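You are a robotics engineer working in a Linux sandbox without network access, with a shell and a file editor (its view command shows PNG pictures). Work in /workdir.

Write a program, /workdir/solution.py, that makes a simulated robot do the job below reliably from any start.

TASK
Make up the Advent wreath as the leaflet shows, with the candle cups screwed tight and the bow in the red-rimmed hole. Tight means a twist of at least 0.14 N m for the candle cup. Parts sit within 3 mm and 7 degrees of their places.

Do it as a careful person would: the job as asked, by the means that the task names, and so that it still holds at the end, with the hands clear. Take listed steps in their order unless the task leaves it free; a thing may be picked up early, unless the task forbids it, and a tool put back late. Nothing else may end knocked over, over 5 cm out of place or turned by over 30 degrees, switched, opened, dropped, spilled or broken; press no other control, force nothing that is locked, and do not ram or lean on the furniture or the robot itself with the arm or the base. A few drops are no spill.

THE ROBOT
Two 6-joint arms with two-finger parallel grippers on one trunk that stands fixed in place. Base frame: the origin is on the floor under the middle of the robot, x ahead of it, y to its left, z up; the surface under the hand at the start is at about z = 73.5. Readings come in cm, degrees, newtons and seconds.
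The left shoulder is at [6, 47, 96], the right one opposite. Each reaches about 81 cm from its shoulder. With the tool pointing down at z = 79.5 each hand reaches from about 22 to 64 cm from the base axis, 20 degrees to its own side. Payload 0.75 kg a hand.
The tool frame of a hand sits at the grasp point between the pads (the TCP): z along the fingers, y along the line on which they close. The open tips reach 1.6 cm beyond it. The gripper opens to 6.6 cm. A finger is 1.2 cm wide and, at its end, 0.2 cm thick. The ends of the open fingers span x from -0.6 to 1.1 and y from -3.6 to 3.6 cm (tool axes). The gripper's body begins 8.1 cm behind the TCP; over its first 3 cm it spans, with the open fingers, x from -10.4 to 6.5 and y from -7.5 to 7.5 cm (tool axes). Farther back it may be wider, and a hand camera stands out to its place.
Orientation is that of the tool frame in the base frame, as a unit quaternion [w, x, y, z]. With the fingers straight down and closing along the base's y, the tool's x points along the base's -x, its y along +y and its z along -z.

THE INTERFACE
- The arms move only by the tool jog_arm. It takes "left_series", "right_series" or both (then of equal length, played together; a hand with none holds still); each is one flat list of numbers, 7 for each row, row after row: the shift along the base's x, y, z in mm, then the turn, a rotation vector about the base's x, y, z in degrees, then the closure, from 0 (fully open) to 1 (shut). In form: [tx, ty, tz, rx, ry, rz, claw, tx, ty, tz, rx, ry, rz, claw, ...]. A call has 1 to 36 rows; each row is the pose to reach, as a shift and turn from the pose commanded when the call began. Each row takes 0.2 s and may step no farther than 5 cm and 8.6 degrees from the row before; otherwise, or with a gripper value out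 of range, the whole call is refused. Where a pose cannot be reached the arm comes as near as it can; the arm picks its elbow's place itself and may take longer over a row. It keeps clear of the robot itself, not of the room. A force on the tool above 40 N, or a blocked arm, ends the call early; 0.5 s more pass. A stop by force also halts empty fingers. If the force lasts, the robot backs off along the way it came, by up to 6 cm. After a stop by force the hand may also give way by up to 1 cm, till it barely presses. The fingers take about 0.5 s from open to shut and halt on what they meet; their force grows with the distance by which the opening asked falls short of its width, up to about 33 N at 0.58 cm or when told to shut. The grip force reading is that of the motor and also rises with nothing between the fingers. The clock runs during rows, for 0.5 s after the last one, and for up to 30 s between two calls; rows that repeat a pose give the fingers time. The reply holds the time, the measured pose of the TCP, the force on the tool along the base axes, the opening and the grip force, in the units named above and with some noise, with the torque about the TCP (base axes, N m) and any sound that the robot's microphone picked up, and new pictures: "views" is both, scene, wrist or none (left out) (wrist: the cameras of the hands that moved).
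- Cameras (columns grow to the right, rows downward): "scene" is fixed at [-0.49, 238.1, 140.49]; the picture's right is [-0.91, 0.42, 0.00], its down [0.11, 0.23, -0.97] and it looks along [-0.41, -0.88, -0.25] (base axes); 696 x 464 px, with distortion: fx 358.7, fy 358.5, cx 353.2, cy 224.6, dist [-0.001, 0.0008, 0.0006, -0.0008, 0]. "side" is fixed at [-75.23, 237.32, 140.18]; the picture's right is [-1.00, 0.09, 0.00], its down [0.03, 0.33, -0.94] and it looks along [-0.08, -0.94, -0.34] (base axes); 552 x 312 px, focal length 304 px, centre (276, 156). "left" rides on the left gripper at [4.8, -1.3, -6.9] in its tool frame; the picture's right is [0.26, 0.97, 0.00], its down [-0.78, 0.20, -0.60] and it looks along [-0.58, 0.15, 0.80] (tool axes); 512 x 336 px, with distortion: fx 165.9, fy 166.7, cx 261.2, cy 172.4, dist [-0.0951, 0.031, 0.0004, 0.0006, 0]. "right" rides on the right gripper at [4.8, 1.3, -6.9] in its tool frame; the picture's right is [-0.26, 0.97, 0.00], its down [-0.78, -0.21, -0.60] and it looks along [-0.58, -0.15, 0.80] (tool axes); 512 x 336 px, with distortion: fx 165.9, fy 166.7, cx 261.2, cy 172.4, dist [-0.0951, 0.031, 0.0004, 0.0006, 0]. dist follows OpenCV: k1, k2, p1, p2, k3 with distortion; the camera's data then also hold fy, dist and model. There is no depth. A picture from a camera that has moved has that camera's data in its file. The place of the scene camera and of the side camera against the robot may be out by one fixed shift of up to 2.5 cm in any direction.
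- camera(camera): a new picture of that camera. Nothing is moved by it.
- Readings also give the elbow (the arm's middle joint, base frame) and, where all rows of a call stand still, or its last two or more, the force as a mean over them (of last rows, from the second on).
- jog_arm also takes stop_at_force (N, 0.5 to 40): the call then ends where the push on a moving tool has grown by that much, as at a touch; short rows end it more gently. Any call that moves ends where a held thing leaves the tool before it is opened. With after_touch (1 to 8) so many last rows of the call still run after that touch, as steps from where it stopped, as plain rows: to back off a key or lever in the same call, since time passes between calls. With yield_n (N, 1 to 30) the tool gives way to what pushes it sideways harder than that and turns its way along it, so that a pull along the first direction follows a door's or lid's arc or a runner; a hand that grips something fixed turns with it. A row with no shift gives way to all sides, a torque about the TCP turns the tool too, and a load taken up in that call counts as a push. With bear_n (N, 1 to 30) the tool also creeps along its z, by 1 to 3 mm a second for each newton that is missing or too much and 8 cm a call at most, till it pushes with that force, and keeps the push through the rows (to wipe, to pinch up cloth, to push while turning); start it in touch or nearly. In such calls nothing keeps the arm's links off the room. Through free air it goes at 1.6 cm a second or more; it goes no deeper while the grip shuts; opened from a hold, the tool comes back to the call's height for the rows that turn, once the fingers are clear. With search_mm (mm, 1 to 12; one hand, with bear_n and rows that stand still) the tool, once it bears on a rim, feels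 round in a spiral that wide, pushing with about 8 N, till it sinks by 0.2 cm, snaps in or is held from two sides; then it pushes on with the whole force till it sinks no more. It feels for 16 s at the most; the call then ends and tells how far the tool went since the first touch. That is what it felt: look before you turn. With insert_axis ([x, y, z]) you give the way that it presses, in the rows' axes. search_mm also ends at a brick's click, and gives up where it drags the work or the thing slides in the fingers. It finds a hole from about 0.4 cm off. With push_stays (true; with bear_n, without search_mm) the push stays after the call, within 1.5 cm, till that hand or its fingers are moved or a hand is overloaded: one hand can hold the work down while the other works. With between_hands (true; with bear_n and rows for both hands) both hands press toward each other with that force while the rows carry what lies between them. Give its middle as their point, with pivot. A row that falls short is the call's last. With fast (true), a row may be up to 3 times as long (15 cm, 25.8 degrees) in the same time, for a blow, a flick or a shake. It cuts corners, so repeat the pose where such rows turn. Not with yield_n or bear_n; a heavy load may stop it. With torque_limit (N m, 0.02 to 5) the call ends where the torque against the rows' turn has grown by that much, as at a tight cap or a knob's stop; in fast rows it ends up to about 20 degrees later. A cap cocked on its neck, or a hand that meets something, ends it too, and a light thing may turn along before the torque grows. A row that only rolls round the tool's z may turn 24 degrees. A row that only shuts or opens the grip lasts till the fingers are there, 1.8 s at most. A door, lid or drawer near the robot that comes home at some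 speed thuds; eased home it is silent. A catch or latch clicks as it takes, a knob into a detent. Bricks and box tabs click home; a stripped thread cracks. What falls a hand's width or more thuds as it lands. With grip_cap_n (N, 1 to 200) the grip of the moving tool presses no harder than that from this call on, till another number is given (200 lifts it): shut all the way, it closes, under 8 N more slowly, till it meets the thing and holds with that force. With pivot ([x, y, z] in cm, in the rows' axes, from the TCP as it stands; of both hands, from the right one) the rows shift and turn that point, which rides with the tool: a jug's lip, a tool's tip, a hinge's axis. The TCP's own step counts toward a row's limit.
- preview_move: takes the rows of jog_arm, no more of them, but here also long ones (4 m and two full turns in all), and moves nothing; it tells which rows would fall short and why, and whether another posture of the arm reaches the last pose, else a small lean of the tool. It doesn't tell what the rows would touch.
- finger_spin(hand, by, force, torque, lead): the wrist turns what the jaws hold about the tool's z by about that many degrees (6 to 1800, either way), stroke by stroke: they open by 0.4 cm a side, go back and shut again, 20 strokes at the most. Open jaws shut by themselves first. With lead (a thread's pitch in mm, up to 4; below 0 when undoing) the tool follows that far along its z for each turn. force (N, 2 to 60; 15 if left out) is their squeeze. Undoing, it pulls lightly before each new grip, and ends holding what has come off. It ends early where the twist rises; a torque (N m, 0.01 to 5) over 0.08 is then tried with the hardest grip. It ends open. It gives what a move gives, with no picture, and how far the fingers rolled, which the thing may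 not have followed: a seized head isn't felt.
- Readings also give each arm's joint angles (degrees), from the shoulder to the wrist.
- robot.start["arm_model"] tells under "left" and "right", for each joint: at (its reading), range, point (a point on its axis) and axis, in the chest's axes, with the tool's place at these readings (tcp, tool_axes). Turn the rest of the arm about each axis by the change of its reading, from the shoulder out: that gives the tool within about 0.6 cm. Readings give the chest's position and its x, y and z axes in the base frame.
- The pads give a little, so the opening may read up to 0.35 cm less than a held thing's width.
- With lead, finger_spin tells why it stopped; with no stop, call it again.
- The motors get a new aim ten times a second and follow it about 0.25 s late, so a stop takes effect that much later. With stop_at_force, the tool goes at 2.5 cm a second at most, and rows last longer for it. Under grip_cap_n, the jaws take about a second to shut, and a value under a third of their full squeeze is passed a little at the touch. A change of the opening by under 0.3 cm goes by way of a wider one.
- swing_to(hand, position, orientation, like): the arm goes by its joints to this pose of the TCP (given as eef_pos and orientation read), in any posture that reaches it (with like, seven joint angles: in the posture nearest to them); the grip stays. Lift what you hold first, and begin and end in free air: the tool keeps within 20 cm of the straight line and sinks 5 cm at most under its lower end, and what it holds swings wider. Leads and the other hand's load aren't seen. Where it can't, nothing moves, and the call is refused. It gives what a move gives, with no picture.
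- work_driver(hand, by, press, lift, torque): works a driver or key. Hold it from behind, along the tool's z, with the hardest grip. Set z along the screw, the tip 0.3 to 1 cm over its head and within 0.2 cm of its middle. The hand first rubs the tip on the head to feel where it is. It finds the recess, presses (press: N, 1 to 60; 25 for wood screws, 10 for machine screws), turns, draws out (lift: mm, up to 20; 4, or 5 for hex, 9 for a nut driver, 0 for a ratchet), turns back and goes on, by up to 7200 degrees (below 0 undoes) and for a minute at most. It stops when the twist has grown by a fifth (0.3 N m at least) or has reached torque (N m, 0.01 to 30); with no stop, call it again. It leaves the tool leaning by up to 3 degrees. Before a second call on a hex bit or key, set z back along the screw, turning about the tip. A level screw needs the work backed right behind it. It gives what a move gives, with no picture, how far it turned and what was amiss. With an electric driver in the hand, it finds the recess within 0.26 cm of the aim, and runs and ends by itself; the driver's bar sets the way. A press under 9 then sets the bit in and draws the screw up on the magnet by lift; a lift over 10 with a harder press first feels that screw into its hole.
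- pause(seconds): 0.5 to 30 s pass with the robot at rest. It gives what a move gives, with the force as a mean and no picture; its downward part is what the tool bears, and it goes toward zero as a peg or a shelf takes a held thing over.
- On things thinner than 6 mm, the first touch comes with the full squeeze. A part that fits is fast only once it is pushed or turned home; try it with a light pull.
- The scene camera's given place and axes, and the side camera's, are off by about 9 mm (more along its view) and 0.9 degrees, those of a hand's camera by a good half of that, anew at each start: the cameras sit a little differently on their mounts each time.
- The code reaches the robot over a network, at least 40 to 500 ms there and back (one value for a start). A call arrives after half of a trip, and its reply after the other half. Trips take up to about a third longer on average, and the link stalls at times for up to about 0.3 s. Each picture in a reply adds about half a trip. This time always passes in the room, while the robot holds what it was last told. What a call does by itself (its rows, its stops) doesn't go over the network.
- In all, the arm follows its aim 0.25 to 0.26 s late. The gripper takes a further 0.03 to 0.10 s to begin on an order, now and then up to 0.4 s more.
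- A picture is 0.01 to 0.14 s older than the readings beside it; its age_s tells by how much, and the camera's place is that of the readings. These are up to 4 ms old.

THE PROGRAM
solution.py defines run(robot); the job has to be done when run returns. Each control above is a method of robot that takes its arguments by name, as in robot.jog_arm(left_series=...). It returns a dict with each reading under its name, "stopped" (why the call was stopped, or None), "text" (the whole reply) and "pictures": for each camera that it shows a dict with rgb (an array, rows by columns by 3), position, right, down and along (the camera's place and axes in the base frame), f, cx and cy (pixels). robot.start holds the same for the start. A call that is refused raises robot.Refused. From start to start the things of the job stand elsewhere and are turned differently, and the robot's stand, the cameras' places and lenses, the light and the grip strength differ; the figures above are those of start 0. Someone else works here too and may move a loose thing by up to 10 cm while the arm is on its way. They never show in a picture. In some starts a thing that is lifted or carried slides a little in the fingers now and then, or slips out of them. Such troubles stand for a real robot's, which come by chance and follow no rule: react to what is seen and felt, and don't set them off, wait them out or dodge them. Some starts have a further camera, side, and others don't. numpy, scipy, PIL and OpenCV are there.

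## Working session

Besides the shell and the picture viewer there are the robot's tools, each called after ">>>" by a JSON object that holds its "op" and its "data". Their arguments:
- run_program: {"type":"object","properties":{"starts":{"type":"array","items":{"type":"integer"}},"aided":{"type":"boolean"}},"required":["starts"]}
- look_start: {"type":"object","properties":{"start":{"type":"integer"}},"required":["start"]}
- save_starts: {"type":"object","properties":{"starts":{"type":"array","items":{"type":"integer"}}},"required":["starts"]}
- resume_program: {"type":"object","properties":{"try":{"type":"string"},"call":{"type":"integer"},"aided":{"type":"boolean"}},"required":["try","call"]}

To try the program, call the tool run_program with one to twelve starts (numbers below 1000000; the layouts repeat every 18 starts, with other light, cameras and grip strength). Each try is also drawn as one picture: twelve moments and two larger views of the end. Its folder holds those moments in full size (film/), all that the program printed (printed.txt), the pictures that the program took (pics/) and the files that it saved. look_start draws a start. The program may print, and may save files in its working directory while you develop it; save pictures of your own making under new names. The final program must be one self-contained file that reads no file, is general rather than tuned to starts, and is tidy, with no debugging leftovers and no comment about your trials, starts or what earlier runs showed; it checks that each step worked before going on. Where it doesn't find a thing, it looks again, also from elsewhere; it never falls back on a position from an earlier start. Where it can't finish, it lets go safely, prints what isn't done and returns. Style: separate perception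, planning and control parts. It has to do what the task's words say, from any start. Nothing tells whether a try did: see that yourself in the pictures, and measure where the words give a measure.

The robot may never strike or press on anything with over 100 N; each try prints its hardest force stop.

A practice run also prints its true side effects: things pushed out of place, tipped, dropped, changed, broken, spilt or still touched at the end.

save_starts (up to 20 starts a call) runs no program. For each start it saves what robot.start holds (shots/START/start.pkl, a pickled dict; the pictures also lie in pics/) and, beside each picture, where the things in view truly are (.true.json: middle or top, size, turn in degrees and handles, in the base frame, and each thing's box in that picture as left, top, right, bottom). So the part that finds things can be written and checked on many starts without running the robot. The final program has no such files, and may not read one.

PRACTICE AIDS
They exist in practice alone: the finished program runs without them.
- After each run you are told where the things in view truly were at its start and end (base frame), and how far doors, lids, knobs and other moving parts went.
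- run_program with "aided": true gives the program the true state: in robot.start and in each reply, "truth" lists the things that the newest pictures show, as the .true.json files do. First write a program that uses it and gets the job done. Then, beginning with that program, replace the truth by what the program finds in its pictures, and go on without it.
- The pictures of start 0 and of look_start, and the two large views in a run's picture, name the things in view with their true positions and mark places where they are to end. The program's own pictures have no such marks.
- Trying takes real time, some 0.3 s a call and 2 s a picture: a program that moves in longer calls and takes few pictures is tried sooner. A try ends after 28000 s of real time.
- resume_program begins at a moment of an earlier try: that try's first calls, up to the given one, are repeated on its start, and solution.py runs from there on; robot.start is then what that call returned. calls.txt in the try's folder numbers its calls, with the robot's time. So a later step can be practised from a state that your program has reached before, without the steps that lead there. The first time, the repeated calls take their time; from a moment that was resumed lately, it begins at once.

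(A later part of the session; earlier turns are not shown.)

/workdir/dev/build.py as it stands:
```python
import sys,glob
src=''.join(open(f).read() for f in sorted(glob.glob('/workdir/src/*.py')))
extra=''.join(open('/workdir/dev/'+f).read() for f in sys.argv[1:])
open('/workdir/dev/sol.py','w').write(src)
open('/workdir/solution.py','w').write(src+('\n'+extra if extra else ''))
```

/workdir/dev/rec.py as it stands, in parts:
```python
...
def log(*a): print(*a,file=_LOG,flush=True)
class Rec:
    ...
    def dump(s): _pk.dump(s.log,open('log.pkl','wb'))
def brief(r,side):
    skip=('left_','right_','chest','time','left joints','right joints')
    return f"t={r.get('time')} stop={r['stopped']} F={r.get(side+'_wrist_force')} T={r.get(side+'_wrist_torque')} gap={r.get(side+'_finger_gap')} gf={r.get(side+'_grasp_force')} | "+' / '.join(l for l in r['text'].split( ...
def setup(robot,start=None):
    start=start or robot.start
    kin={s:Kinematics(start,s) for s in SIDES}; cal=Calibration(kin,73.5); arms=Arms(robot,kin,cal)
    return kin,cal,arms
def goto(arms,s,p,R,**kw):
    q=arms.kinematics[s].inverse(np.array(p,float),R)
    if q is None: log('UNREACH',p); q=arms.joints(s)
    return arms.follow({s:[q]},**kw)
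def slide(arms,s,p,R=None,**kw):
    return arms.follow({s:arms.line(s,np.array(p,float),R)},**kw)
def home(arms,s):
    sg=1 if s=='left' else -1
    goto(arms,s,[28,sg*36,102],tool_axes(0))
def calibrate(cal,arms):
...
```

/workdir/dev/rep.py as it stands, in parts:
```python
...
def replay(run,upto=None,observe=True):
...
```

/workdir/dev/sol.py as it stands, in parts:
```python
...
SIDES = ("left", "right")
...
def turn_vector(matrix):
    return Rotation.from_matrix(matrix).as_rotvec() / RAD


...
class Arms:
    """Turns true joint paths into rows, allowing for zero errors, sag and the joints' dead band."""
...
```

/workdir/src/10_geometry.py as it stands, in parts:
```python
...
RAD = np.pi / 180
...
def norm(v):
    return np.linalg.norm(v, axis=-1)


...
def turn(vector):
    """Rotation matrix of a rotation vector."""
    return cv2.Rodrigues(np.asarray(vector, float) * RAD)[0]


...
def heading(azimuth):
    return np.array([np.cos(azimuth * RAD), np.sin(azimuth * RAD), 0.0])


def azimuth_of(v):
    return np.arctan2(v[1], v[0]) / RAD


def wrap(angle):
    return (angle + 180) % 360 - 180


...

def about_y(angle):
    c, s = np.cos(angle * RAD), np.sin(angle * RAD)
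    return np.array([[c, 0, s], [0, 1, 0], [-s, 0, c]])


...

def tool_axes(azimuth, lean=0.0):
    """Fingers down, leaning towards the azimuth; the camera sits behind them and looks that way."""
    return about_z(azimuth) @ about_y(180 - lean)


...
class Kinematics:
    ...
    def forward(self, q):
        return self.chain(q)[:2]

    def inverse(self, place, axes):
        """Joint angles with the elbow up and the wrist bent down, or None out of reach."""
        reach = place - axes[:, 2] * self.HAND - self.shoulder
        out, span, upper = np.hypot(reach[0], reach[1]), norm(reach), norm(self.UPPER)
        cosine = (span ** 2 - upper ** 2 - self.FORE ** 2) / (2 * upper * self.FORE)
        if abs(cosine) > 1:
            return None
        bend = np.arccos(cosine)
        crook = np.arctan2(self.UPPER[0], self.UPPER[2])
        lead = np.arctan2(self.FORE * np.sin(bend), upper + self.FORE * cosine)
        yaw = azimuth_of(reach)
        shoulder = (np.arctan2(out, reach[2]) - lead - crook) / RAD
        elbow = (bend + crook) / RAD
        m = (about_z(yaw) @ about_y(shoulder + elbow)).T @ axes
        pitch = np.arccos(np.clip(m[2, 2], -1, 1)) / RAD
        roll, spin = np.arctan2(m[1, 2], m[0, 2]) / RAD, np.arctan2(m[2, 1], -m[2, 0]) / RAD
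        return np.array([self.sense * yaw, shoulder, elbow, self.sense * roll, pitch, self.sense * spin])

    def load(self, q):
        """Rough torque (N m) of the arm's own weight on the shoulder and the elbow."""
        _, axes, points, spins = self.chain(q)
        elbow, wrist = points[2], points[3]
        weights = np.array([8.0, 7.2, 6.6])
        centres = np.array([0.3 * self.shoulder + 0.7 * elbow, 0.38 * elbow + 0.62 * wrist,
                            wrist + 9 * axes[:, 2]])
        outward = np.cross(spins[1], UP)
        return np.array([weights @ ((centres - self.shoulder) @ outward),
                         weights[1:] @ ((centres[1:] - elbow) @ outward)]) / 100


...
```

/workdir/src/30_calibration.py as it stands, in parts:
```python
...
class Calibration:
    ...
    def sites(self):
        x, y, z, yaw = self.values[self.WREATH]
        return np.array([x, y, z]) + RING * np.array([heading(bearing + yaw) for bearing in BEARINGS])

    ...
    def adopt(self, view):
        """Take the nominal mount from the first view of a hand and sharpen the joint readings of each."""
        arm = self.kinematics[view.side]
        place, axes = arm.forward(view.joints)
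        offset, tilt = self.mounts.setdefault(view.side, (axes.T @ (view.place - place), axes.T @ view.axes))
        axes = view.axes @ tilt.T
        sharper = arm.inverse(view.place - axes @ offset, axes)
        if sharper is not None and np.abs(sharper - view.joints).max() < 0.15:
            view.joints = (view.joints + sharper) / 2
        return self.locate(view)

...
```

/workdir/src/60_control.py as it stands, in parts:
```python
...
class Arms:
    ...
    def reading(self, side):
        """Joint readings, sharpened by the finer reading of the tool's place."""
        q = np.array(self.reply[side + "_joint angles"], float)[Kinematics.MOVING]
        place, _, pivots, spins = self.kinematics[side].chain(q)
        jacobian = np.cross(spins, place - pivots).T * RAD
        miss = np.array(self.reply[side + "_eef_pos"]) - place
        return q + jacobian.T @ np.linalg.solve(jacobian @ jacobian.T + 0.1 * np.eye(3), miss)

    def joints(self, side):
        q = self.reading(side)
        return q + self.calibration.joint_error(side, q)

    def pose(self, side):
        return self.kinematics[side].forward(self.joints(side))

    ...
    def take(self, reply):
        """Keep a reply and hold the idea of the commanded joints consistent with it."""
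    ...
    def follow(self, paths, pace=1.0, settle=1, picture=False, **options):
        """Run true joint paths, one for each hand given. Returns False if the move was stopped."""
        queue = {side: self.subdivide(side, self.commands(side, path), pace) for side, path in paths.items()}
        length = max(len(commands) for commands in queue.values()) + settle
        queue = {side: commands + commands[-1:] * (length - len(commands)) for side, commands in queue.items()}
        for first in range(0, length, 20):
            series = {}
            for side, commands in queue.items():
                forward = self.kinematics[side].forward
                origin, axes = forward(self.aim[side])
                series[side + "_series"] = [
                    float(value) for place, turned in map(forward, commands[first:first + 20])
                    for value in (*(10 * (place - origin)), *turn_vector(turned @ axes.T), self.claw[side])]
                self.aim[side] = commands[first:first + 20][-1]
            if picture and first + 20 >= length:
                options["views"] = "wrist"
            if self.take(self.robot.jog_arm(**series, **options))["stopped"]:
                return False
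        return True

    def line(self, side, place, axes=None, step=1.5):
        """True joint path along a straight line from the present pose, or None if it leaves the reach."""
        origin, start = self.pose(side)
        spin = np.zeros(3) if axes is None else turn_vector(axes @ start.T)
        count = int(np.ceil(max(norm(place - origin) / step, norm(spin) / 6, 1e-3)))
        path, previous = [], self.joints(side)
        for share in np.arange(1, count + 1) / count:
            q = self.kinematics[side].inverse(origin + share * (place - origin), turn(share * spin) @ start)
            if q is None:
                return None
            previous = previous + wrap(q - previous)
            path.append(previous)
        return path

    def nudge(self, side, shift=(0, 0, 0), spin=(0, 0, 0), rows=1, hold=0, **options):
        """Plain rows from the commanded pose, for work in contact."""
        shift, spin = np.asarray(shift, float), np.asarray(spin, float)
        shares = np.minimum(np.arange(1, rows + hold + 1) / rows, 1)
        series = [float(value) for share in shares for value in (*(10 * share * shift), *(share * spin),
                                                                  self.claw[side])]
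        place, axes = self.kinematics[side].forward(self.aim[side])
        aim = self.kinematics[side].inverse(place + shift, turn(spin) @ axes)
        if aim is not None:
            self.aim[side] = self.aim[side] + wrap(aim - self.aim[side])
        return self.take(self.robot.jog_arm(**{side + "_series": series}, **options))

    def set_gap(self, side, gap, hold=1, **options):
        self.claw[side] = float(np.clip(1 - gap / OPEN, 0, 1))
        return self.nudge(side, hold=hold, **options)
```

View /workdir/view/s.png

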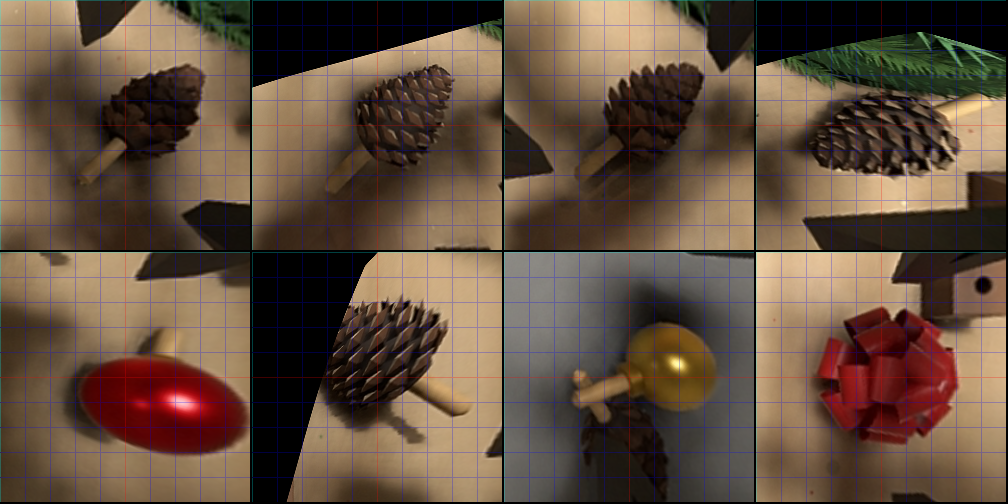

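```bash
cd /workdir && python3 - <<'E'
import re
p='src/10_geometry.py'; s=open(p).read()
a=s.index('    def inverse(self, place, axes):'); b=s.index('    def load(self, q):')
s=s[:a]+'''    def solutions(self, places, axes):
        """Elbow-up joint angles for many poses, with the wrist bent either way; NaN out of reach."""
        reach = places - axes[..., 2] * self.HAND - self.shoulder
        out, span, upper = np.hypot(reach[..., 0], reach[..., 1]), norm(reach), norm(self.UPPER)
        cosine = (span ** 2 - upper ** 2 - self.FORE ** 2) / (2 * upper * self.FORE)
        bend = np.arccos(np.where(np.abs(cosine) <= 1, cosine, np.nan))
        crook = np.arctan2(self.UPPER[0], self.UPPER[2])
        lead = np.arctan2(self.FORE * np.sin(bend), upper + self.FORE * cosine)
        yaw = azimuth_of(reach)
        shoulder = (np.arctan2(out, reach[..., 2]) - lead - crook) / RAD
        elbow = (bend + crook) / RAD
        m = np.swapaxes(about_z(yaw) @ about_y(shoulder + elbow), -1, -2) @ axes
        pitch = np.arccos(np.clip(m[..., 2, 2], -1, 1)) / RAD
        roll = self.sense * np.arctan2(m[..., 1, 2], m[..., 0, 2]) / RAD
        spin = self.sense * np.arctan2(m[..., 2, 1], -m[..., 2, 0]) / RAD
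        return np.array([np.stack([self.sense * yaw, shoulder, elbow, wrap(roll + half), sign * pitch,
                                   wrap(spin + half)], axis=-1) for half, sign in ((0, 1), (180, -1))])

    def inverse(self, place, axes, near=None):
        """The joint angles nearest to given ones, else those with the least forearm roll; None out of reach."""
        both = self.solutions(np.asarray(place, float), axes)
        if np.isnan(both).any():
            return None
        if near is None:
            return both[np.argmin(np.abs(both[:, 3]) + 1e3 * ~self.allows(both))]
        steps = wrap(both - near)
        return near + steps[np.argmin(norm(steps))]

    def allows(self, q, margin=4.0):
        return np.all((q > self.limits[:, 0] + margin) & (q < self.limits[:, 1] - margin), axis=-1)

'''+s[b:]
s=s.replace('''    return np.array([np.cos(azimuth * RAD), np.sin(azimuth * RAD), 0.0])''','''    angle = np.asarray(azimuth, float) * RAD
    return np.stack([np.cos(angle), np.sin(angle), np.zeros_like(angle)], axis=-1)''')
s=s.replace("np.arctan2(v[1], v[0]) / RAD","np.arctan2(v[..., 1], v[..., 0]) / RAD")
a=s.index('def about_y(angle):'); b=s.index('def tool_axes')
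s=s[:a]+'''def about(axis, angle):
    """Rotation matrices about the x, y or z axis (0, 1, 2) for any number of angles."""
    angle = np.asarray(angle, float) * RAD
    i, j = (axis + 1) % 3, (axis + 2) % 3
    matrix = np.zeros(angle.shape + (3, 3))
    matrix[..., axis, axis] = 1
    matrix[..., i, i] = matrix[..., j, j] = np.cos(angle)
    matrix[..., j, i] = np.sin(angle)
    matrix[..., i, j] = -matrix[..., j, i]
    return matrix


def about_y(angle):
    return about(1, angle)


def about_z(angle):
    return about(2, angle)


'''+s[b:]
open(p,'w').write(s)
p='src/30_calibration.py'; s=open(p).read()
s=s.replace("arm.inverse(view.place - axes @ offset, axes)","arm.inverse(view.place - axes @ offset, axes, view.joints)")
open(p,'w').write(s)
p='src/60_control.py'; s=open(p).read()
s=s.replace('''            if self.take(self.robot.jog_arm(**series, **options))["stopped"]:
                return False
        return True
''','''            reply = self.robot.jog_arm(**series, **options)
            if reply["stopped"]:
                break
        return not self.take(reply)["stopped"]
''')
s=s.replace('''            q = self.kinematics[side].inverse(origin + share * (place - origin), turn(share * spin) @ start)
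            if q is None:
                return None
            previous = previous + wrap(q - previous)
            path.append(previous)''','''            previous = self.kinematics[side].inverse(origin + share * (place - origin), turn(share * spin) @ start,
                                                     previous)
            if previous is None:
                return None
            path.append(previous)''')
s=s.replace('''        aim = self.kinematics[side].inverse(place + shift, turn(spin) @ axes)
        if aim is not None:
            self.aim[side] = self.aim[side] + wrap(aim - self.aim[side])''','''        aim = self.kinematics[side].inverse(place + shift, turn(spin) @ axes, self.aim[side])
        if aim is not None:
            self.aim[side] = aim''')
open(p,'w').write(s)
E
cd dev; cat >> rec.py <<'E'
def truth(r,name,near):
    t=[x for x in r.get('truth',{}).get('things',[]) if name in x['name']] if isinstance(r.get('truth'),dict) else [x for x in r.get('truth') or [] if name in x['name']]
    if not t: return None
    x=min(t,key=lambda x:norm(np.array(x['centre'])-near)); return {k:v for k,v in x.items() if k not in('name','size','box','foot_top_z')}
def fine(arms,s,p,R,tol=0.07,n=6,tag=''):
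    es=[]
    for k in range(n):
        slide(arms,s,p,R,pace=0.4); e=arms.pose(s)[0]-p; es.append(np.round(e*10,1).tolist())
        if norm(e[:2])<tol: break
    log('  fine',tag,es)
E
cat > e3.py <<'E'
def exp(robot):
    kin,cal,arms=setup(robot); calibrate(cal,arms); c=cal.values[:3].copy(); S=cal.sites(); s='left'
    def st(tag,r,t=0): log(tag,len(robot.log)-1,arms.pose(s)[0]-t,brief(r,s))
    cup,site=[38.0,14.2],1
    R=tool_axes(-20)
    p=np.array([*cup,77.4]); arms.claw[s]=0.3
    goto(arms,s,p+[0,0,8],R); fine(arms,s,p,R,tag='cup'); st('at cup',arms.reply,p)
    st('grip',arms.set_gap(s,0,hold=2,grip_cap_n=15),p)
    slide(arms,s,p+[0,0,8],R,picture=True); st('lift',arms.reply); log(truth(arms.reply,'cup',p+[0,0,7]))
    t=S[site]; R=tool_axes(70)
    goto(arms,s,t+[0,0,7.5],R); fine(arms,s,t+[0,0,5.0],R); fine(arms,s,t+[0,0,4.5],R)
    r=arms.nudge(s,hold=1,views='wrist'); log(truth(r,'cup',t),t)
    for dz in (4.1,3.7,3.3,2.9,2.5):
        slide(arms,s,t+[0,0,dz],R,pace=0.3,settle=2,picture=True); st(f'down {dz}',arms.reply,t); log('   ',truth(arms.reply,'cup',t))
    for stroke in range(5):
        q=arms.joints(s); done=False
        for k in range(9):
            r=arms.nudge(s,spin=[0,0,-20],rows=3,hold=2,**({'views':'wrist'} if k%3==2 else {}))
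            log(f'turn {stroke} {k}',arms.pose(s)[0]-t,'q6',round(arms.reading(s)[5],1),'lag',round(arms.aim[s][5]-arms.reading(s)[5],2),'T',r['left_wrist_torque'],r.get('left_mean force'),r['left_finger_gap'],r['stopped'],truth(r,'cup',t) if k%3==2 else '',[l for l in r['text'].split('\n') if 'sound' in l or 'heard' in l])
            if abs(r['left_wrist_torque'][2])>0.33: done=True; break
        if done: break
        arms.set_gap(s,3.8,hold=1)
        pz=arms.pose(s)[0][2]
        goto(arms,s,[*t[:2],pz],R); fine(arms,s,np.array([*t[:2],t[2]+3.0]),R); arms.set_gap(s,0,hold=2,grip_cap_n=20)
    arms.set_gap(s,4.5,hold=1); slide(arms,s,arms.pose(s)[0]+[0,0,6],picture=True); log(truth(arms.reply,'cup',t))
    home(arms,'left')
    # bow
    s='right'; R=tool_axes(40); p=np.array([29.2,-33.8,77.9]); arms.claw[s]=0
    goto(arms,s,p+[0,0,8],R); fine(arms,s,p+[0,0,3.5],R); fine(arms,s,p,R,tag='bow'); r=arms.nudge(s,hold=1,views='wrist'); st('at bow',r,p); log(truth(r,'bow',p))
    r=arms.set_gap(s,0,hold=2,grip_cap_n=10,views='wrist'); st('grip',r,p); log(truth(r,'bow',p))
    slide(arms,s,p+[0,0,8],R,picture=True); st('lift',arms.reply); b=truth(arms.reply,'bow',p); log(b)
    t=S[0]; goto(arms,s,t+[0,0,7.5],R); fine(arms,s,t+[0,0,4.2],R); r=arms.nudge(s,hold=1,views='wrist'); b=truth(r,'bow',t); log(b,t,arms.pose(s)[0])
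    t=t.copy(); t[:2]+=arms.pose(s)[0][:2]-b['centre'][:2]
    fine(arms,s,t+[0,0,3.8],R)
    for dz in (3.3,2.8,2.3,1.8,1.3,0.8,0.3):
        slide(arms,s,t+[0,0,dz],R,pace=0.3,settle=2,picture=True); st(f'down {dz}',arms.reply,t); log('   ',truth(arms.reply,'bow',t))
    for dz in (1.3,1.8,2.3):
        slide(arms,s,t+[0,0,dz],R,pace=0.3,settle=2,picture=True); st(f'up {dz}',arms.reply,t); log('   ',truth(arms.reply,'bow',t))
    r=arms.nudge(s,hold=10,bear_n=8,views='wrist'); st('bear',r,t); log('   ',truth(arms.reply,'bow',t))
    arms.set_gap(s,6.6,hold=1); slide(arms,s,arms.pose(s)[0]+[0,0,6],picture=True); log(truth(arms.reply,'bow',t))
E
python3 build.py rec.py e3.py; python3 -c "import ast;ast.parse(open('/workdir/solution.py').read())"; python3 -c "
from rep import *
L,kin,cal,arms,V=replay('007_start0',upto=18); print(cal.values[:4])
k=kin['left']; q=np.array([30,10,80,40,-30,100.]); print(k.inverse(*k.forward(q)),k.inverse(*k.forward(q),q+[0,0,0,150,0,150]))"
```

```text
[41.37 -4.97 77.56  0.14]
[ 30.  10.  80.  40. -30. 100.] [ 30.  10.  80. 220.  30. 280.]
```

>>> {"op": "run_program", "data": {"starts": [0], "aided": true}}

```text
start 0: the program ran to its end; ended at 284 s after 171 calls; force stops 0; side effects: none; picture: runs/009_start0/film.png
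truly, at the start (base frame, cm): pink candle middle [53.6, 21.2, 81.2], turned -90.0 degrees; purple candle middle [53.6, 32.4, 81.2], turned -90.0 degrees; purple candle middle [53.6, 26.8, 81.2], turned -90.0 degrees; purple candle middle [53.6, 15.6, 81.2], turned -90.0 degrees; pine cone pick middle [29.9, -22.6, 75.9], turned -63.0 degrees; pine cone pick middle [59.0, -34.2, 75.9], turned 48.0 degrees; pine cone pick middle [36.3, -57.5, 75.0], turned 36.0 degrees; pine cone pick middle [37.9, -21.2, 75.9], turned 105.0 degrees; red bauble pick middle [63.8, -41.1, 75.6], turned 0.0 degrees; red bauble pick middle [47.2, -38.3, 75.6], turned -129.0 degrees; gold bauble pick middle [69.9, -34.8, 75.6], turned 13.0 degrees; gold bauble pick middle [37.1, -54.9, 75.3], turned 67.0 degrees; bow pick middle [29.2, -33.8, 77.0], turned 162.0 degrees; candle cup middle [40.5, 35.7, 76.0], turned -146.0 degrees; candle cup middle [37.5, 23.2, 76.0], turned -84.0 degrees; candle cup middle [38.0, 14.2, 76.0], turned 171.0 degrees
truly, at the end (base frame, cm): pink candle middle [53.6, 21.2, 81.2], turned -90.0 degrees; purple candle middle [53.6, 32.4, 81.2], turned -90.0 degrees; purple candle middle [53.6, 26.8, 81.2], turned -90.0 degrees; purple candle middle [53.6, 15.6, 81.2], turned -90.0 degrees; pine cone pick middle [29.9, -22.6, 75.9], turned -63.0 degrees; pine cone pick middle [59.0, -34.2, 75.9], turned 48.0 degrees; pine cone pick middle [37.9, -21.2, 75.9], turned 105.0 degrees; red bauble pick middle [63.9, -41.1, 75.6], turned 0.0 degrees; bow pick middle [35.2, -6.2, 77.2], turned 31.0 degrees; candle cup middle [40.5, 35.7, 76.0], turned -146.0 degrees; candle cup middle [37.5, 23.2, 76.0], turned -84.0 degrees; candle cup middle [34.8, -1.4,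 76.2], turned -68.0 degrees; candle cup middle [48.3, 32.2, 76.0], turned -81.0 degrees; fir ring middle [41.1, -5.0, 76.3], turned -90.0 degrees; wreath project board middle [49.4, -5.0, 75.2], turned -90.0 degrees; leaflet middle [68.0, -5.0, 87.7], turned -90.0 degrees
```

```bash
cd /workdir; tail -n +17 runs/009_start0/dev.log | cut -c1-260
```

```text
  fine cup [[-0.1, 0.4, -0.4]]
at cup 21 [-0.01  0.04 -0.04] t=54.3 stop=None F=[-0.8, -0.1, 3.5] T=[0.06, 0.11, -0.01] gap=4.61 gf=0.0 | 
grip 22 [ 0.04  0.13 -0.1 ] t=56.3 stop=None F=[1.9, -1.7, 6.8] T=[0.09, 0.17, 0.0] gap=3.11 gf=12.5 | 
lift 23 [37.97 14.38 85.06] t=58.4 stop=None F=[-0.2, 0.6, -5.5] T=[-0.05, -0.13, 0.05] gap=2.58 gf=12.9 | 
{'centre': [38.1, 14.3, 83.4], 'yaw': 171.0, 'tilt': 1}
  fine  [[0.1, -1.9, 2.4], [-0.0, -1.6, 1.6], [0.2, -1.3, 1.1], [0.2, -1.2, 1.0], [0.1, -1.0, 0.7], [0.1, -0.4, -0.2]]
  fine  [[0.1, -1.2, 0.1], [-0.6, 0.1, -2.7]]
{'centre': [32.7, 3.9, 80.1], 'yaw': -99.0, 'tilt': 1} [32.8   3.52 77.58]
down 4.1 34 [ 0.01 -0.05  4.28] t=72.1 stop=None F=[-2.2, 4.1, 1.0] T=[0.08, 0.07, 0.06] gap=2.58 gf=12.8 | 
    {'centre': [32.8, 3.8, 80.1], 'yaw': -99.0, 'tilt': 1}
down 3.7 35 [ 0.09 -0.11  3.99] t=73.4 stop=None F=[0.9, -1.6, 4.5] T=[0.05, 0.15, 0.04] gap=2.58 gf=13.0 | 
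    {'centre': [32.9, 3.7, 79.9], 'yaw': -99.0, 'tilt': 1}
down 3.3 36 [ 0.1  -0.13  3.97] t=74.7 stop=None F=[-6.2, 10.2, 5.6] T=[-0.13, 0.01, 0.03] gap=2.58 gf=13.4 | 
    {'centre': [32.9, 3.7, 79.9], 'yaw': -99.0, 'tilt': 1}
down 2.9 37 [ 0.13 -0.2   3.6 ] t=75.9 stop=None F=[-2.1, 2.2, 11.0] T=[-0.01, 0.07, 0.04] gap=2.58 gf=12.8 | 
    {'centre': [32.9, 3.7, 79.8], 'yaw': -96.0, 'tilt': 1}
down 2.5 38 [ 0.13 -0.24  3.58] t=77.2 stop=None F=[-0.8, 0.2, 18.3] T=[0.34, 0.28, 0.06] gap=2.58 gf=13.3 | 
    {'centre': [32.9, 3.6, 79.9], 'yaw': -96.0, 'tilt': 1}
turn 0 0 [ 0.17 -0.45  3.59] q6 108.5 lag -0.55 T [0.29, 0.25, 0.12] [0.71, -3.47, 17.32] 2.58 None  []
turn 0 1 [ 0.08 -0.62  3.6 ] q6 88.1 lag -0.55 T [0.37, 0.19, 0.12] [0.42, -3.5, 17.52] 2.58 None  []
turn 0 2 [-0.02 -0.72  3.61] q6 66.6 lag -0.25 T [0.36, 0.21, 0.1] [-0.75, -2.14, 17.76] 2.58 None {'centre': [32.9, 2.9, 79.9], 'yaw': -156.0, 'tilt': 4} []
turn 0 3 [-0.15 -0.79  3.64] q6 46.1 lag -0.55 T [0.41, 0.22, 0.1] [-0.65, -3.33, 17.75] 2.58 None  []
turn 0 4 [-0.26 -0.74  3.65] q6 24.8 lag -0.55 T [0.01, 0.15, 0.22] [-6.94, 6.59, 17.43] 2.58 None  []
turn 0 5 [-0.35 -0.67  3.65] q6 4.1 lag -0.55 T [0.09, -0.05, 0.13] [-7.45, 7.8, 16.7] 2.58 None {'centre': [32.4, 2.7, 79.9], 'yaw': 144.0, 'tilt': 6} []
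turn 0 6 [-0.34 -0.64  3.62] q6 -16.2 lag -0.55 T [0.28, 0.2, 0.17] [-4.51, 3.69, 17.74] 2.58 None  []
turn 0 7 [-0.35 -0.5   3.62] q6 -36.3 lag -0.55 T [0.22, 0.13, 0.16] [-8.25, 10.02, 18.39] 2.58 None  []
turn 0 8 [-0.26 -0.51  3.64] q6 -56.0 lag -0.55 T [0.04, 0.1, 0.16] [-7.68, 9.33, 17.29] 2.58 None {'centre': [32.2, 2.8, 79.9], 'yaw': 84.0, 'tilt': 6} []
  fine  [[-1.3, 4.7, -8.6], [-0.8, 5.0, -1.0], [2.4, -0.5, 4.2], [3.1, -1.1, 3.6], [1.8, 1.2, 1.3], [1.5, 1.2, 1.2]]
turn 1 0 [ 0.15 -0.41  3.16] q6 107.6 lag 0.38 T [0.1, 0.0, 0.05] [2.08, -5.0, -0.22] 0.0 None  []
turn 1 1 [ 0.2  -0.38  3.14] q6 86.8 lag 0.17 T [0.07, -0.03, 0.07] [2.93, -6.33, -0.59] 0.0 None  []
turn 1 2 [ 0.17 -0.4   3.07] q6 65.8 lag 0.04 T [0.09, 0.08, 0.09] [2.8, -5.72, -0.55] 0.0 None {'centre': [34.8, -1.4, 76.2], 'yaw': -68.0, 'tilt': 110} []
turn 1 3 [ 0.06 -0.13  3.12] q6 44.6 lag 0.19 T [0.0, -0.05, 0.03] [-4.52, 6.52, 0.49] 0.0 None  []
turn 1 4 [ 0.   -0.23  3.47] q6 24.1 lag -0.11 T [-0.04, -0.11, 0.12] [-7.01, 9.66, 1.43] 0.0 None  []
turn 1 5 [ 0.1  -0.27  3.45] q6 3.4 lag 0.31 T [-0.06, -0.08, 0.08] [-6.37, 8.36, 1.21] 0.0 None {'centre': [34.8, -1.4, 76.2], 'yaw': -68.0, 'tilt': 110} []
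turn 1 6 [ 0.07 -0.29  3.47] q6 -16.5 lag 0.3 T [-0.06, -0.03, 0.08] [-4.71, 6.74, 1.05] 0.0 None  []
turn 1 7 [ 0.17 -0.23  3.5 ] q6 -36.3 lag 0.5 T [0.03, -0.09, 0.09] [-6.33, 9.76, 1.52] 0.0 None  []
turn 1 8 [ 0.45 -0.19  3.44] q6 -55.3 lag 0.13 T [0.08, 0.14, 0.12] [-4.34, 6.96, 1.22] 0.0 None {'centre': [34.8, -1.4, 76.2], 'yaw': -68.0, 'tilt': 110} []
  fine  [[1.2, -0.5, -0.4], [1.3, -0.7, -0.3], [1.2, -0.7, -0.3], [0.9, -0.3, -0.6], [0.3, 0.5, -1.3]]
turn 2 0 [-0.15 -0.08  2.8 ] q6 108.0 lag -0.52 T [-0.02, -0.06, 0.06] [5.26, -9.78, -3.82] 0.09 None  []
turn 2 1 [-0.21 -0.1   2.81] q6 86.5 lag -0.14 T [-0.02, -0.09, 0.05] [3.4, -7.76, -3.66] 0.09 None  []
turn 2 2 [-0.22 -0.01  2.9 ] q6 65.4 lag -0.22 T [-0.06, -0.11, 0.1] [2.83, -5.39, -3.73] 0.09 None {'centre': [34.8, -1.4, 76.2], 'yaw': -68.0, 'tilt': 110} []
turn 2 3 [-0.25  0.09  2.99] q6 44.3 lag -0.16 T [0.13, 0.04, 0.06] [-1.61, 0.94, -2.28] 0.09 None  []
turn 2 4 [-0.2  -0.18  3.7 ] q6 23.4 lag -0.02 T [-0.06, -0.06, 0.15] [-5.4, 7.43, 0.04] 0.09 None  []
turn 2 5 [-0.3  -0.16  3.81] q6 3.3 lag -0.3 T [-0.07, -0.11, 0.05] [-6.98, 9.83, 1.21] 0.09 None {'centre': [34.8, -1.4, 76.2], 'yaw': -68.0, 'tilt': 110} []
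turn 2 6 [-0.24 -0.11  3.86] q6 -17.1 lag 0.11 T [-0.03, -0.1, 0.05] [-7.13, 9.92, 1.25] 0.09 None  []
turn 2 7 [-0.11 -0.07  3.91] q6 -36.4 lag -0.24 T [0.06, 0.11, 0.1] [-4.45, 6.97, 1.12] 0.09 None  []
turn 2 8 [ 0.21 -0.14  3.8 ] q6 -56.1 lag 0.07 T [0.06, 0.06, 0.11] [-4.49, 7.73, 1.41] 0.09 None {'centre': [34.8, -1.4, 76.2], 'yaw': -68.0, 'tilt': 110} []
  fine  [[1.3, -0.4, 1.5], [1.1, -0.1, 1.8], [1.3, -0.6, 1.8], [1.1, -0.6, 1.7], [1.0, -0.6, 1.7], [1.0, -0.6, 1.6]]
turn 3 0 [-0.11 -0.34  2.84] q6 107.9 lag -0.31 T [0.12, 0.0, 0.04] [3.13, -6.58, 0.13] 0.0 None  []
turn 3 1 [-0.26 -0.33  2.62] q6 87.1 lag -0.44 T [0.08, 0.02, 0.09] [4.47, -8.97, -1.57] 0.0 None  []
turn 3 2 [-0.34 -0.28  2.64] q6 65.9 lag -0.28 T [-0.01, -0.09, 0.02] [0.19, -1.25, -1.33] 0.0 None {'centre': [34.8, -1.4, 76.2], 'yaw': -68.0, 'tilt': 110} []
turn 3 3 [-0.37 -0.21  2.68] q6 44.8 lag -0.15 T [-0.05, -0.14, 0.06] [-1.86, 1.81, -1.19] 0.0 None  []
turn 3 4 [-0.28 -0.3   3.26] q6 23.9 lag 0.01 T [-0.07, -0.11, 0.06] [-5.61, 7.89, 0.89] 0.0 None  []
turn 3 5 [-0.35 -0.29  3.31] q6 3.4 lag 0.08 T [0.0, -0.07, 0.03] [-6.38, 9.12, 1.62] 0.0 None {'centre': [34.8, -1.4, 76.2], 'yaw': -68.0, 'tilt': 110} []
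turn 3 6 [-0.31 -0.23  3.32] q6 -16.7 lag 0.09 T [-0.02, -0.13, 0.11] [-7.11, 9.71, 1.42] 0.0 None  []
turn 3 7 [-0.2  -0.17  3.31] q6 -36.2 lag -0.19 T [0.06, 0.1, 0.11] [-6.21, 8.95, 1.69] 0.0 None  []
turn 3 8 [-0.01 -0.12  3.26] q6 -55.8 lag -0.11 T [0.07, 0.15, 0.11] [-5.31, 8.12, 1.75] 0.0 None {'centre': [34.8, -1.4, 76.2], 'yaw': -68.0, 'tilt': 110} []
  fine  [[-0.3, 1.9, -0.4], [0.4, 0.5, 1.2]]
turn 4 0 [-0.11 -0.34  2.89] q6 108.1 lag -0.1 T [0.14, 0.01, 0.08] [3.18, -6.74, -0.4] 0.02 None  []
turn 4 1 [-0.19 -0.37  2.77] q6 87.5 lag -0.49 T [0.1, 0.03, 0.06] [4.17, -8.05, -1.35] 0.02 None  []
turn 4 2 [-0.22 -0.4   2.8 ] q6 66.1 lag -0.16 T [0.04, 0.05, 0.09] [3.2, -6.16, -1.12] 0.02 None {'centre': [34.8, -1.4, 76.2], 'yaw': -68.0, 'tilt': 110} []
turn 4 3 [-0.25 -0.26  2.82] q6 44.9 lag 0.05 T [0.16, 0.02, 0.05] [-0.19, -0.85, -0.9] 0.02 None  []
turn 4 4 [-0.31 -0.26  3.15] q6 24.2 lag 0.01 T [0.02, -0.08, 0.07] [-5.7, 7.44, 0.62] 0.02 None  []
turn 4 5 [-0.32 -0.32  3.38] q6 4.1 lag -0.3 T [0.1, 0.0, 0.06] [-6.46, 9.14, 1.74] 0.02 None {'centre': [34.8, -1.4, 76.2], 'yaw': -68.0, 'tilt': 110} []
turn 4 6 [-0.25 -0.39  3.36] q6 -16.2 lag -0.07 T [0.08, 0.02, 0.06] [-6.1, 8.37, 1.81] 0.02 None  []
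turn 4 7 [-0.14 -0.35  3.32] q6 -35.8 lag -0.2 T [0.07, 0.07, 0.11] [-5.56, 8.53, 1.55] 0.02 None  []
turn 4 8 [ 0.   -0.11  3.4 ] q6 -55.3 lag -0.18 T [-0.11, -0.01, 0.13] [-6.69, 10.6, 1.32] 0.02 None {'centre': [34.8, -1.4, 76.2], 'yaw': -68.0, 'tilt': 110} []
  fine  [[1.7, -0.1, 1.3], [1.0, -0.2, 1.1], [0.2, 0.2, 0.3]]
{'centre': [34.8, -1.4, 76.2], 'yaw': -68.0, 'tilt': 110}
  fine  [[-1.1, 0.5, -1.4], [-1.6, 0.7, -1.4], [-1.7, 0.8, -1.2], [-1.3, 1.0, -0.8], [0.6, 2.1, -0.8], [0.1, 1.3, -0.9]]
  fine bow [[0.1, 0.7, -1.6], [-2.4, 0.2, -1.6], [-1.3, 1.1, -1.3], [-1.2, 1.1, -1.3], [-1.2, 1.0, -1.3], [-0.5, 1.3, -1.0]]
at bow 142 [-0.06  0.12 -0.1 ] t=244.3 stop=None F=[4.0, 2.4, -4.7] T=[-0.1, 0.09, -0.06] gap=6.59 gf=0.0 | 
{'centre': [29.2, -33.8, 77.0], 'yaw': 162.0, 'tilt': 0}
grip 143 [-0.1   0.02 -0.1 ] t=246.5 stop=None F=[0.9, -0.6, 0.2] T=[0.09, -0.05, 0.0] gap=5.16 gf=8.6 | 
{'centre': [29.0, -33.6, 77.0], 'yaw': 163.0, 'tilt': 5}
lift 144 [ 29.1  -33.71  85.76] t=248.6 stop=None F=[-1.0, 0.8, -5.0] T=[0.0, -0.1, 0.07] gap=5.16 gf=8.8 | 
{'centre': [29.1, -33.6, 85.1], 'yaw': 164.0, 'tilt': 5}
  fine  [[1.8, 1.0, 1.6], [0.4, -1.4, -0.3], [0.2, -1.5, -0.5], [0.3, -1.4, -0.5], [0.9, 0.5, -0.5], [0.5, -0.7, -0.5]]
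{'centre': [29.3, -4.8, 81.0], 'yaw': 163.0, 'tilt': 5} [29.3  -4.97 77.58] [29.33 -5.02 81.74]
  fine  [[1.0, 1.7, 1.2], [-1.1, 1.1, 1.3], [-0.9, 1.3, 1.4], [0.3, 1.0, 1.5], [0.3, 0.8, 1.4], [0.3, 0.8, 1.3]]
down 3.3 159 [0.1  0.19 3.33] t=265.6 stop=None F=[-2.4, -2.0, 2.0] T=[-0.11, 0.0, -0.09] gap=5.16 gf=9.0 | 
    {'centre': [29.4, -4.8, 80.2], 'yaw': 163.0, 'tilt': 4}
down 2.8 160 [0.18 0.29 3.12] t=266.8 stop=None F=[-0.5, 0.0, 7.4] T=[-0.14, 0.04, -0.05] gap=5.16 gf=8.9 | 
    {'centre': [29.5, -4.7, 80.0], 'yaw': 163.0, 'tilt': 4}
down 2.3 161 [0.25 0.37 3.09] t=268.1 stop=None F=[-1.9, -2.9, 11.3] T=[-0.05, 0.06, 0.07] gap=5.13 gf=8.4 | 
    {'centre': [29.5, -4.6, 80.0], 'yaw': 163.0, 'tilt': 6}
down 1.8 162 [ 0.12 -0.08  1.52] t=269.4 stop=stopped in row 3 (right hand): the held thing left the tool; the commanded pose is now the measured one F=[0.6, 2.2, 0.7] T=[-0.11, 0.04, -0.03] gap=3.84 gf=0.1 | stopped in row 3 (right hand): the held thing left 
    {'centre': [35.2, -6.2, 77.2], 'yaw': 31.0, 'tilt': 140}
down 1.3 163 [0.29 0.09 1.53] t=270.8 stop=None F=[-1.3, -2.6, 4.4] T=[-0.01, -0.02, -0.1] gap=2.13 gf=0.3 | 
    {'centre': [35.2, -6.2, 77.2], 'yaw': 31.0, 'tilt': 140}
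down 0.8 164 [0.37 0.18 1.57] t=272.0 stop=None F=[-3.9, -8.5, 9.2] T=[-0.03, -0.06, -0.01] gap=0.0 gf=16.5 | 
    {'centre': [35.2, -6.2, 77.2], 'yaw': 31.0, 'tilt': 140}
down 0.3 165 [0.38 0.19 1.57] t=273.3 stop=None F=[-1.0, -6.1, 24.6] T=[-0.45, 0.42, 0.05] gap=0.0 gf=16.6 | 
    {'centre': [35.2, -6.2, 77.2], 'yaw': 31.0, 'tilt': 140}
up 1.3 166 [0.37 0.18 1.58] t=274.6 stop=None F=[-2.6, -7.4, 16.8] T=[-0.04, -0.03, 0.09] gap=0.0 gf=16.8 | 
    {'centre': [35.2, -6.2, 77.2], 'yaw': 31.0, 'tilt': 140}
up 1.8 167 [0.36 0.18 1.57] t=276.0 stop=None F=[5.0, 5.9, 2.7] T=[-0.02, 0.11, 0.03] gap=0.0 gf=16.5 | 
    {'centre': [35.2, -6.2, 77.2], 'yaw': 31.0, 'tilt': 140}
up 2.3 168 [-0.05 -0.08  1.53] t=277.2 stop=None F=[5.0, 6.9, -2.0] T=[0.03, -0.09, 0.04] gap=0.0 gf=17.1 | 
    {'centre': [35.2, -6.2, 77.2], 'yaw': 31.0, 'tilt': 140}
bear 169 [-0.05 -0.04  1.53] t=280.1 stop=None F=[1.6, 0.7, 11.9] T=[-0.28, 0.22, -0.07] gap=0.0 gf=16.6 | 
    {'centre': [35.2, -6.2, 77.2], 'yaw': 31.0, 'tilt': 140}
{'centre': [35.2, -6.2, 77.2], 'yaw': 31.0, 'tilt': 140}
```

```bash
cd /workdir/dev; cat > e4.py <<'E'
def raw(arms,cmds):
    series={}
    for s,qs in cmds.items():
        f=arms.kinematics[s].forward; o,A=f(arms.aim[s])
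        series[s+'_series']=[float(v) for p,R in map(f,qs) for v in (*(10*(p-o)),*turn_vector(R@A.T),arms.claw[s])]
        arms.aim[s]=np.array(qs[-1])
    arms.reply=arms.robot.jog_arm(**series)
    return {s:np.r_[arms.aim[s],arms.reading(s),arms.reply[s+'_wrist_force'],arms.reply[s+'_wrist_torque'],arms.reply[s+'_eef_pos']] for s in cmds}
def exp(robot):
    kin,cal,arms=setup(robot); out=[]
    goto(arms,'left',[36,22,92],tool_axes(-40),settle=2); goto(arms,'right',[62,-25,88],tool_axes(20,40),settle=2)
    q0={s:arms.aim[s].copy() for s in SIDES}
    x=0
    for d in [0.12]*14+[-0.12]*22+[0.12]*16+[0]*3+[-0.4]*5+[0.4]*5:
        x+=d; out.append(('stair',raw(arms,{s:[q0[s]+x]*2 for s in SIDES})))
    rng=np.random.default_rng(0)
    for mode in ('plain','slow','gauss1','gauss2'):
        for k in range(8):
            d=rng.choice([-1,1],6)*2.0 if mode!='slow' else np.array([1,1,-1,1,1,1])*2.0
            raw(arms,{s:[q0[s]+d*0.5,q0[s]+d] for s in SIDES})
            A=Arms.DEAD_BAND
            seq={'plain':[d*0.5,0*d,0*d],'slow':[d*f for f in (0.7,0.4,0.25,0.12,0.05,0,0)],
                 'gauss1':[d*0.5]+[A*a*(-1)**i for i,a in enumerate(np.linspace(2.2,0.6,12)) for _ in (0,1)]+[0*d]*2,
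                 'gauss2':[d*0.5]+[A*a*(-1)**i for i,a in enumerate(np.linspace(3.0,0.6,14))]+[0*d]*2}[mode]
            out.append((mode,raw(arms,{s:[q0[s]+e for e in seq] for s in SIDES})))
    _pk.dump(out,open('out.pkl','wb'))
E
python3 build.py rec.py e4.py
```

```text
(no output)
```

>>> {"op": "run_program", "data": {"starts": [0]}}

```text
start 0: the program ran to its end; ended at 171 s after 117 calls; force stops 0; side effects: none; picture: runs/010_start0/film.png
truly, at the start (base frame, cm): pink candle middle [53.6, 21.2, 81.2], turned -90.0 degrees; purple candle middle [53.6, 32.4, 81.2], turned -90.0 degrees; purple candle middle [53.6, 26.8, 81.2], turned -90.0 degrees; purple candle middle [53.6, 15.6, 81.2], turned -90.0 degrees; pine cone pick middle [29.9, -22.6, 75.9], turned -63.0 degrees; pine cone pick middle [59.0, -34.2, 75.9], turned 48.0 degrees; pine cone pick middle [36.3, -57.5, 75.0], turned 36.0 degrees; pine cone pick middle [37.9, -21.2, 75.9], turned 105.0 degrees; red bauble pick middle [63.8, -41.1, 75.6], turned 0.0 degrees; red bauble pick middle [47.2, -38.3, 75.6], turned -129.0 degrees; gold bauble pick middle [69.9, -34.8, 75.6], turned 13.0 degrees; gold bauble pick middle [37.1, -54.9, 75.3], turned 67.0 degrees; bow pick middle [29.2, -33.8, 77.0], turned 162.0 degrees; candle cup middle [40.5, 35.7, 76.0], turned -146.0 degrees; candle cup middle [37.5, 23.2, 76.0], turned -84.0 degrees; candle cup middle [38.0, 14.2, 76.0], turned 171.0 degrees
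truly, at the end (base frame, cm): pink candle middle [53.6, 21.2, 81.2], turned -90.0 degrees; purple candle middle [53.6, 32.4, 81.2], turned -90.0 degrees; purple candle middle [53.6, 26.8, 81.2], turned -90.0 degrees; purple candle middle [53.6, 15.6, 81.2], turned -90.0 degrees; pine cone pick middle [29.9, -22.6, 75.9], turned -63.0 degrees; pine cone pick middle [59.0, -34.2, 75.9], turned 48.0 degrees; pine cone pick middle [37.9, -21.2, 75.9], turned 105.0 degrees; red bauble pick middle [63.8, -41.1, 75.6], turned 0.0 degrees; red bauble pick middle [47.2, -38.3, 75.6], turned -129.0 degrees; gold bauble pick middle [69.9, -34.8, 75.6], turned 13.0 degrees; gold bauble pick middle [37.1, -54.9, 75.3], turned 67.0 degrees; bow pick middle [29.2, -33.8, 77.0], turned 162.0 degrees; candle cup middle [40.5, 35.7, 76.0], turned -146.0 degrees; candle cup middle [37.5, 23.2, 76.0], turned -84.0 degrees; candle cup middle [38.0, 14.2, 76.0], turned 171.0 degrees; candle cup middle [48.3, 32.2, 76.0], turned -81.0 degrees
    return self._answer()
           ~~~~~~~~~~~~^^
Refused: row 2 steps farther than a row can; nothing moved
```

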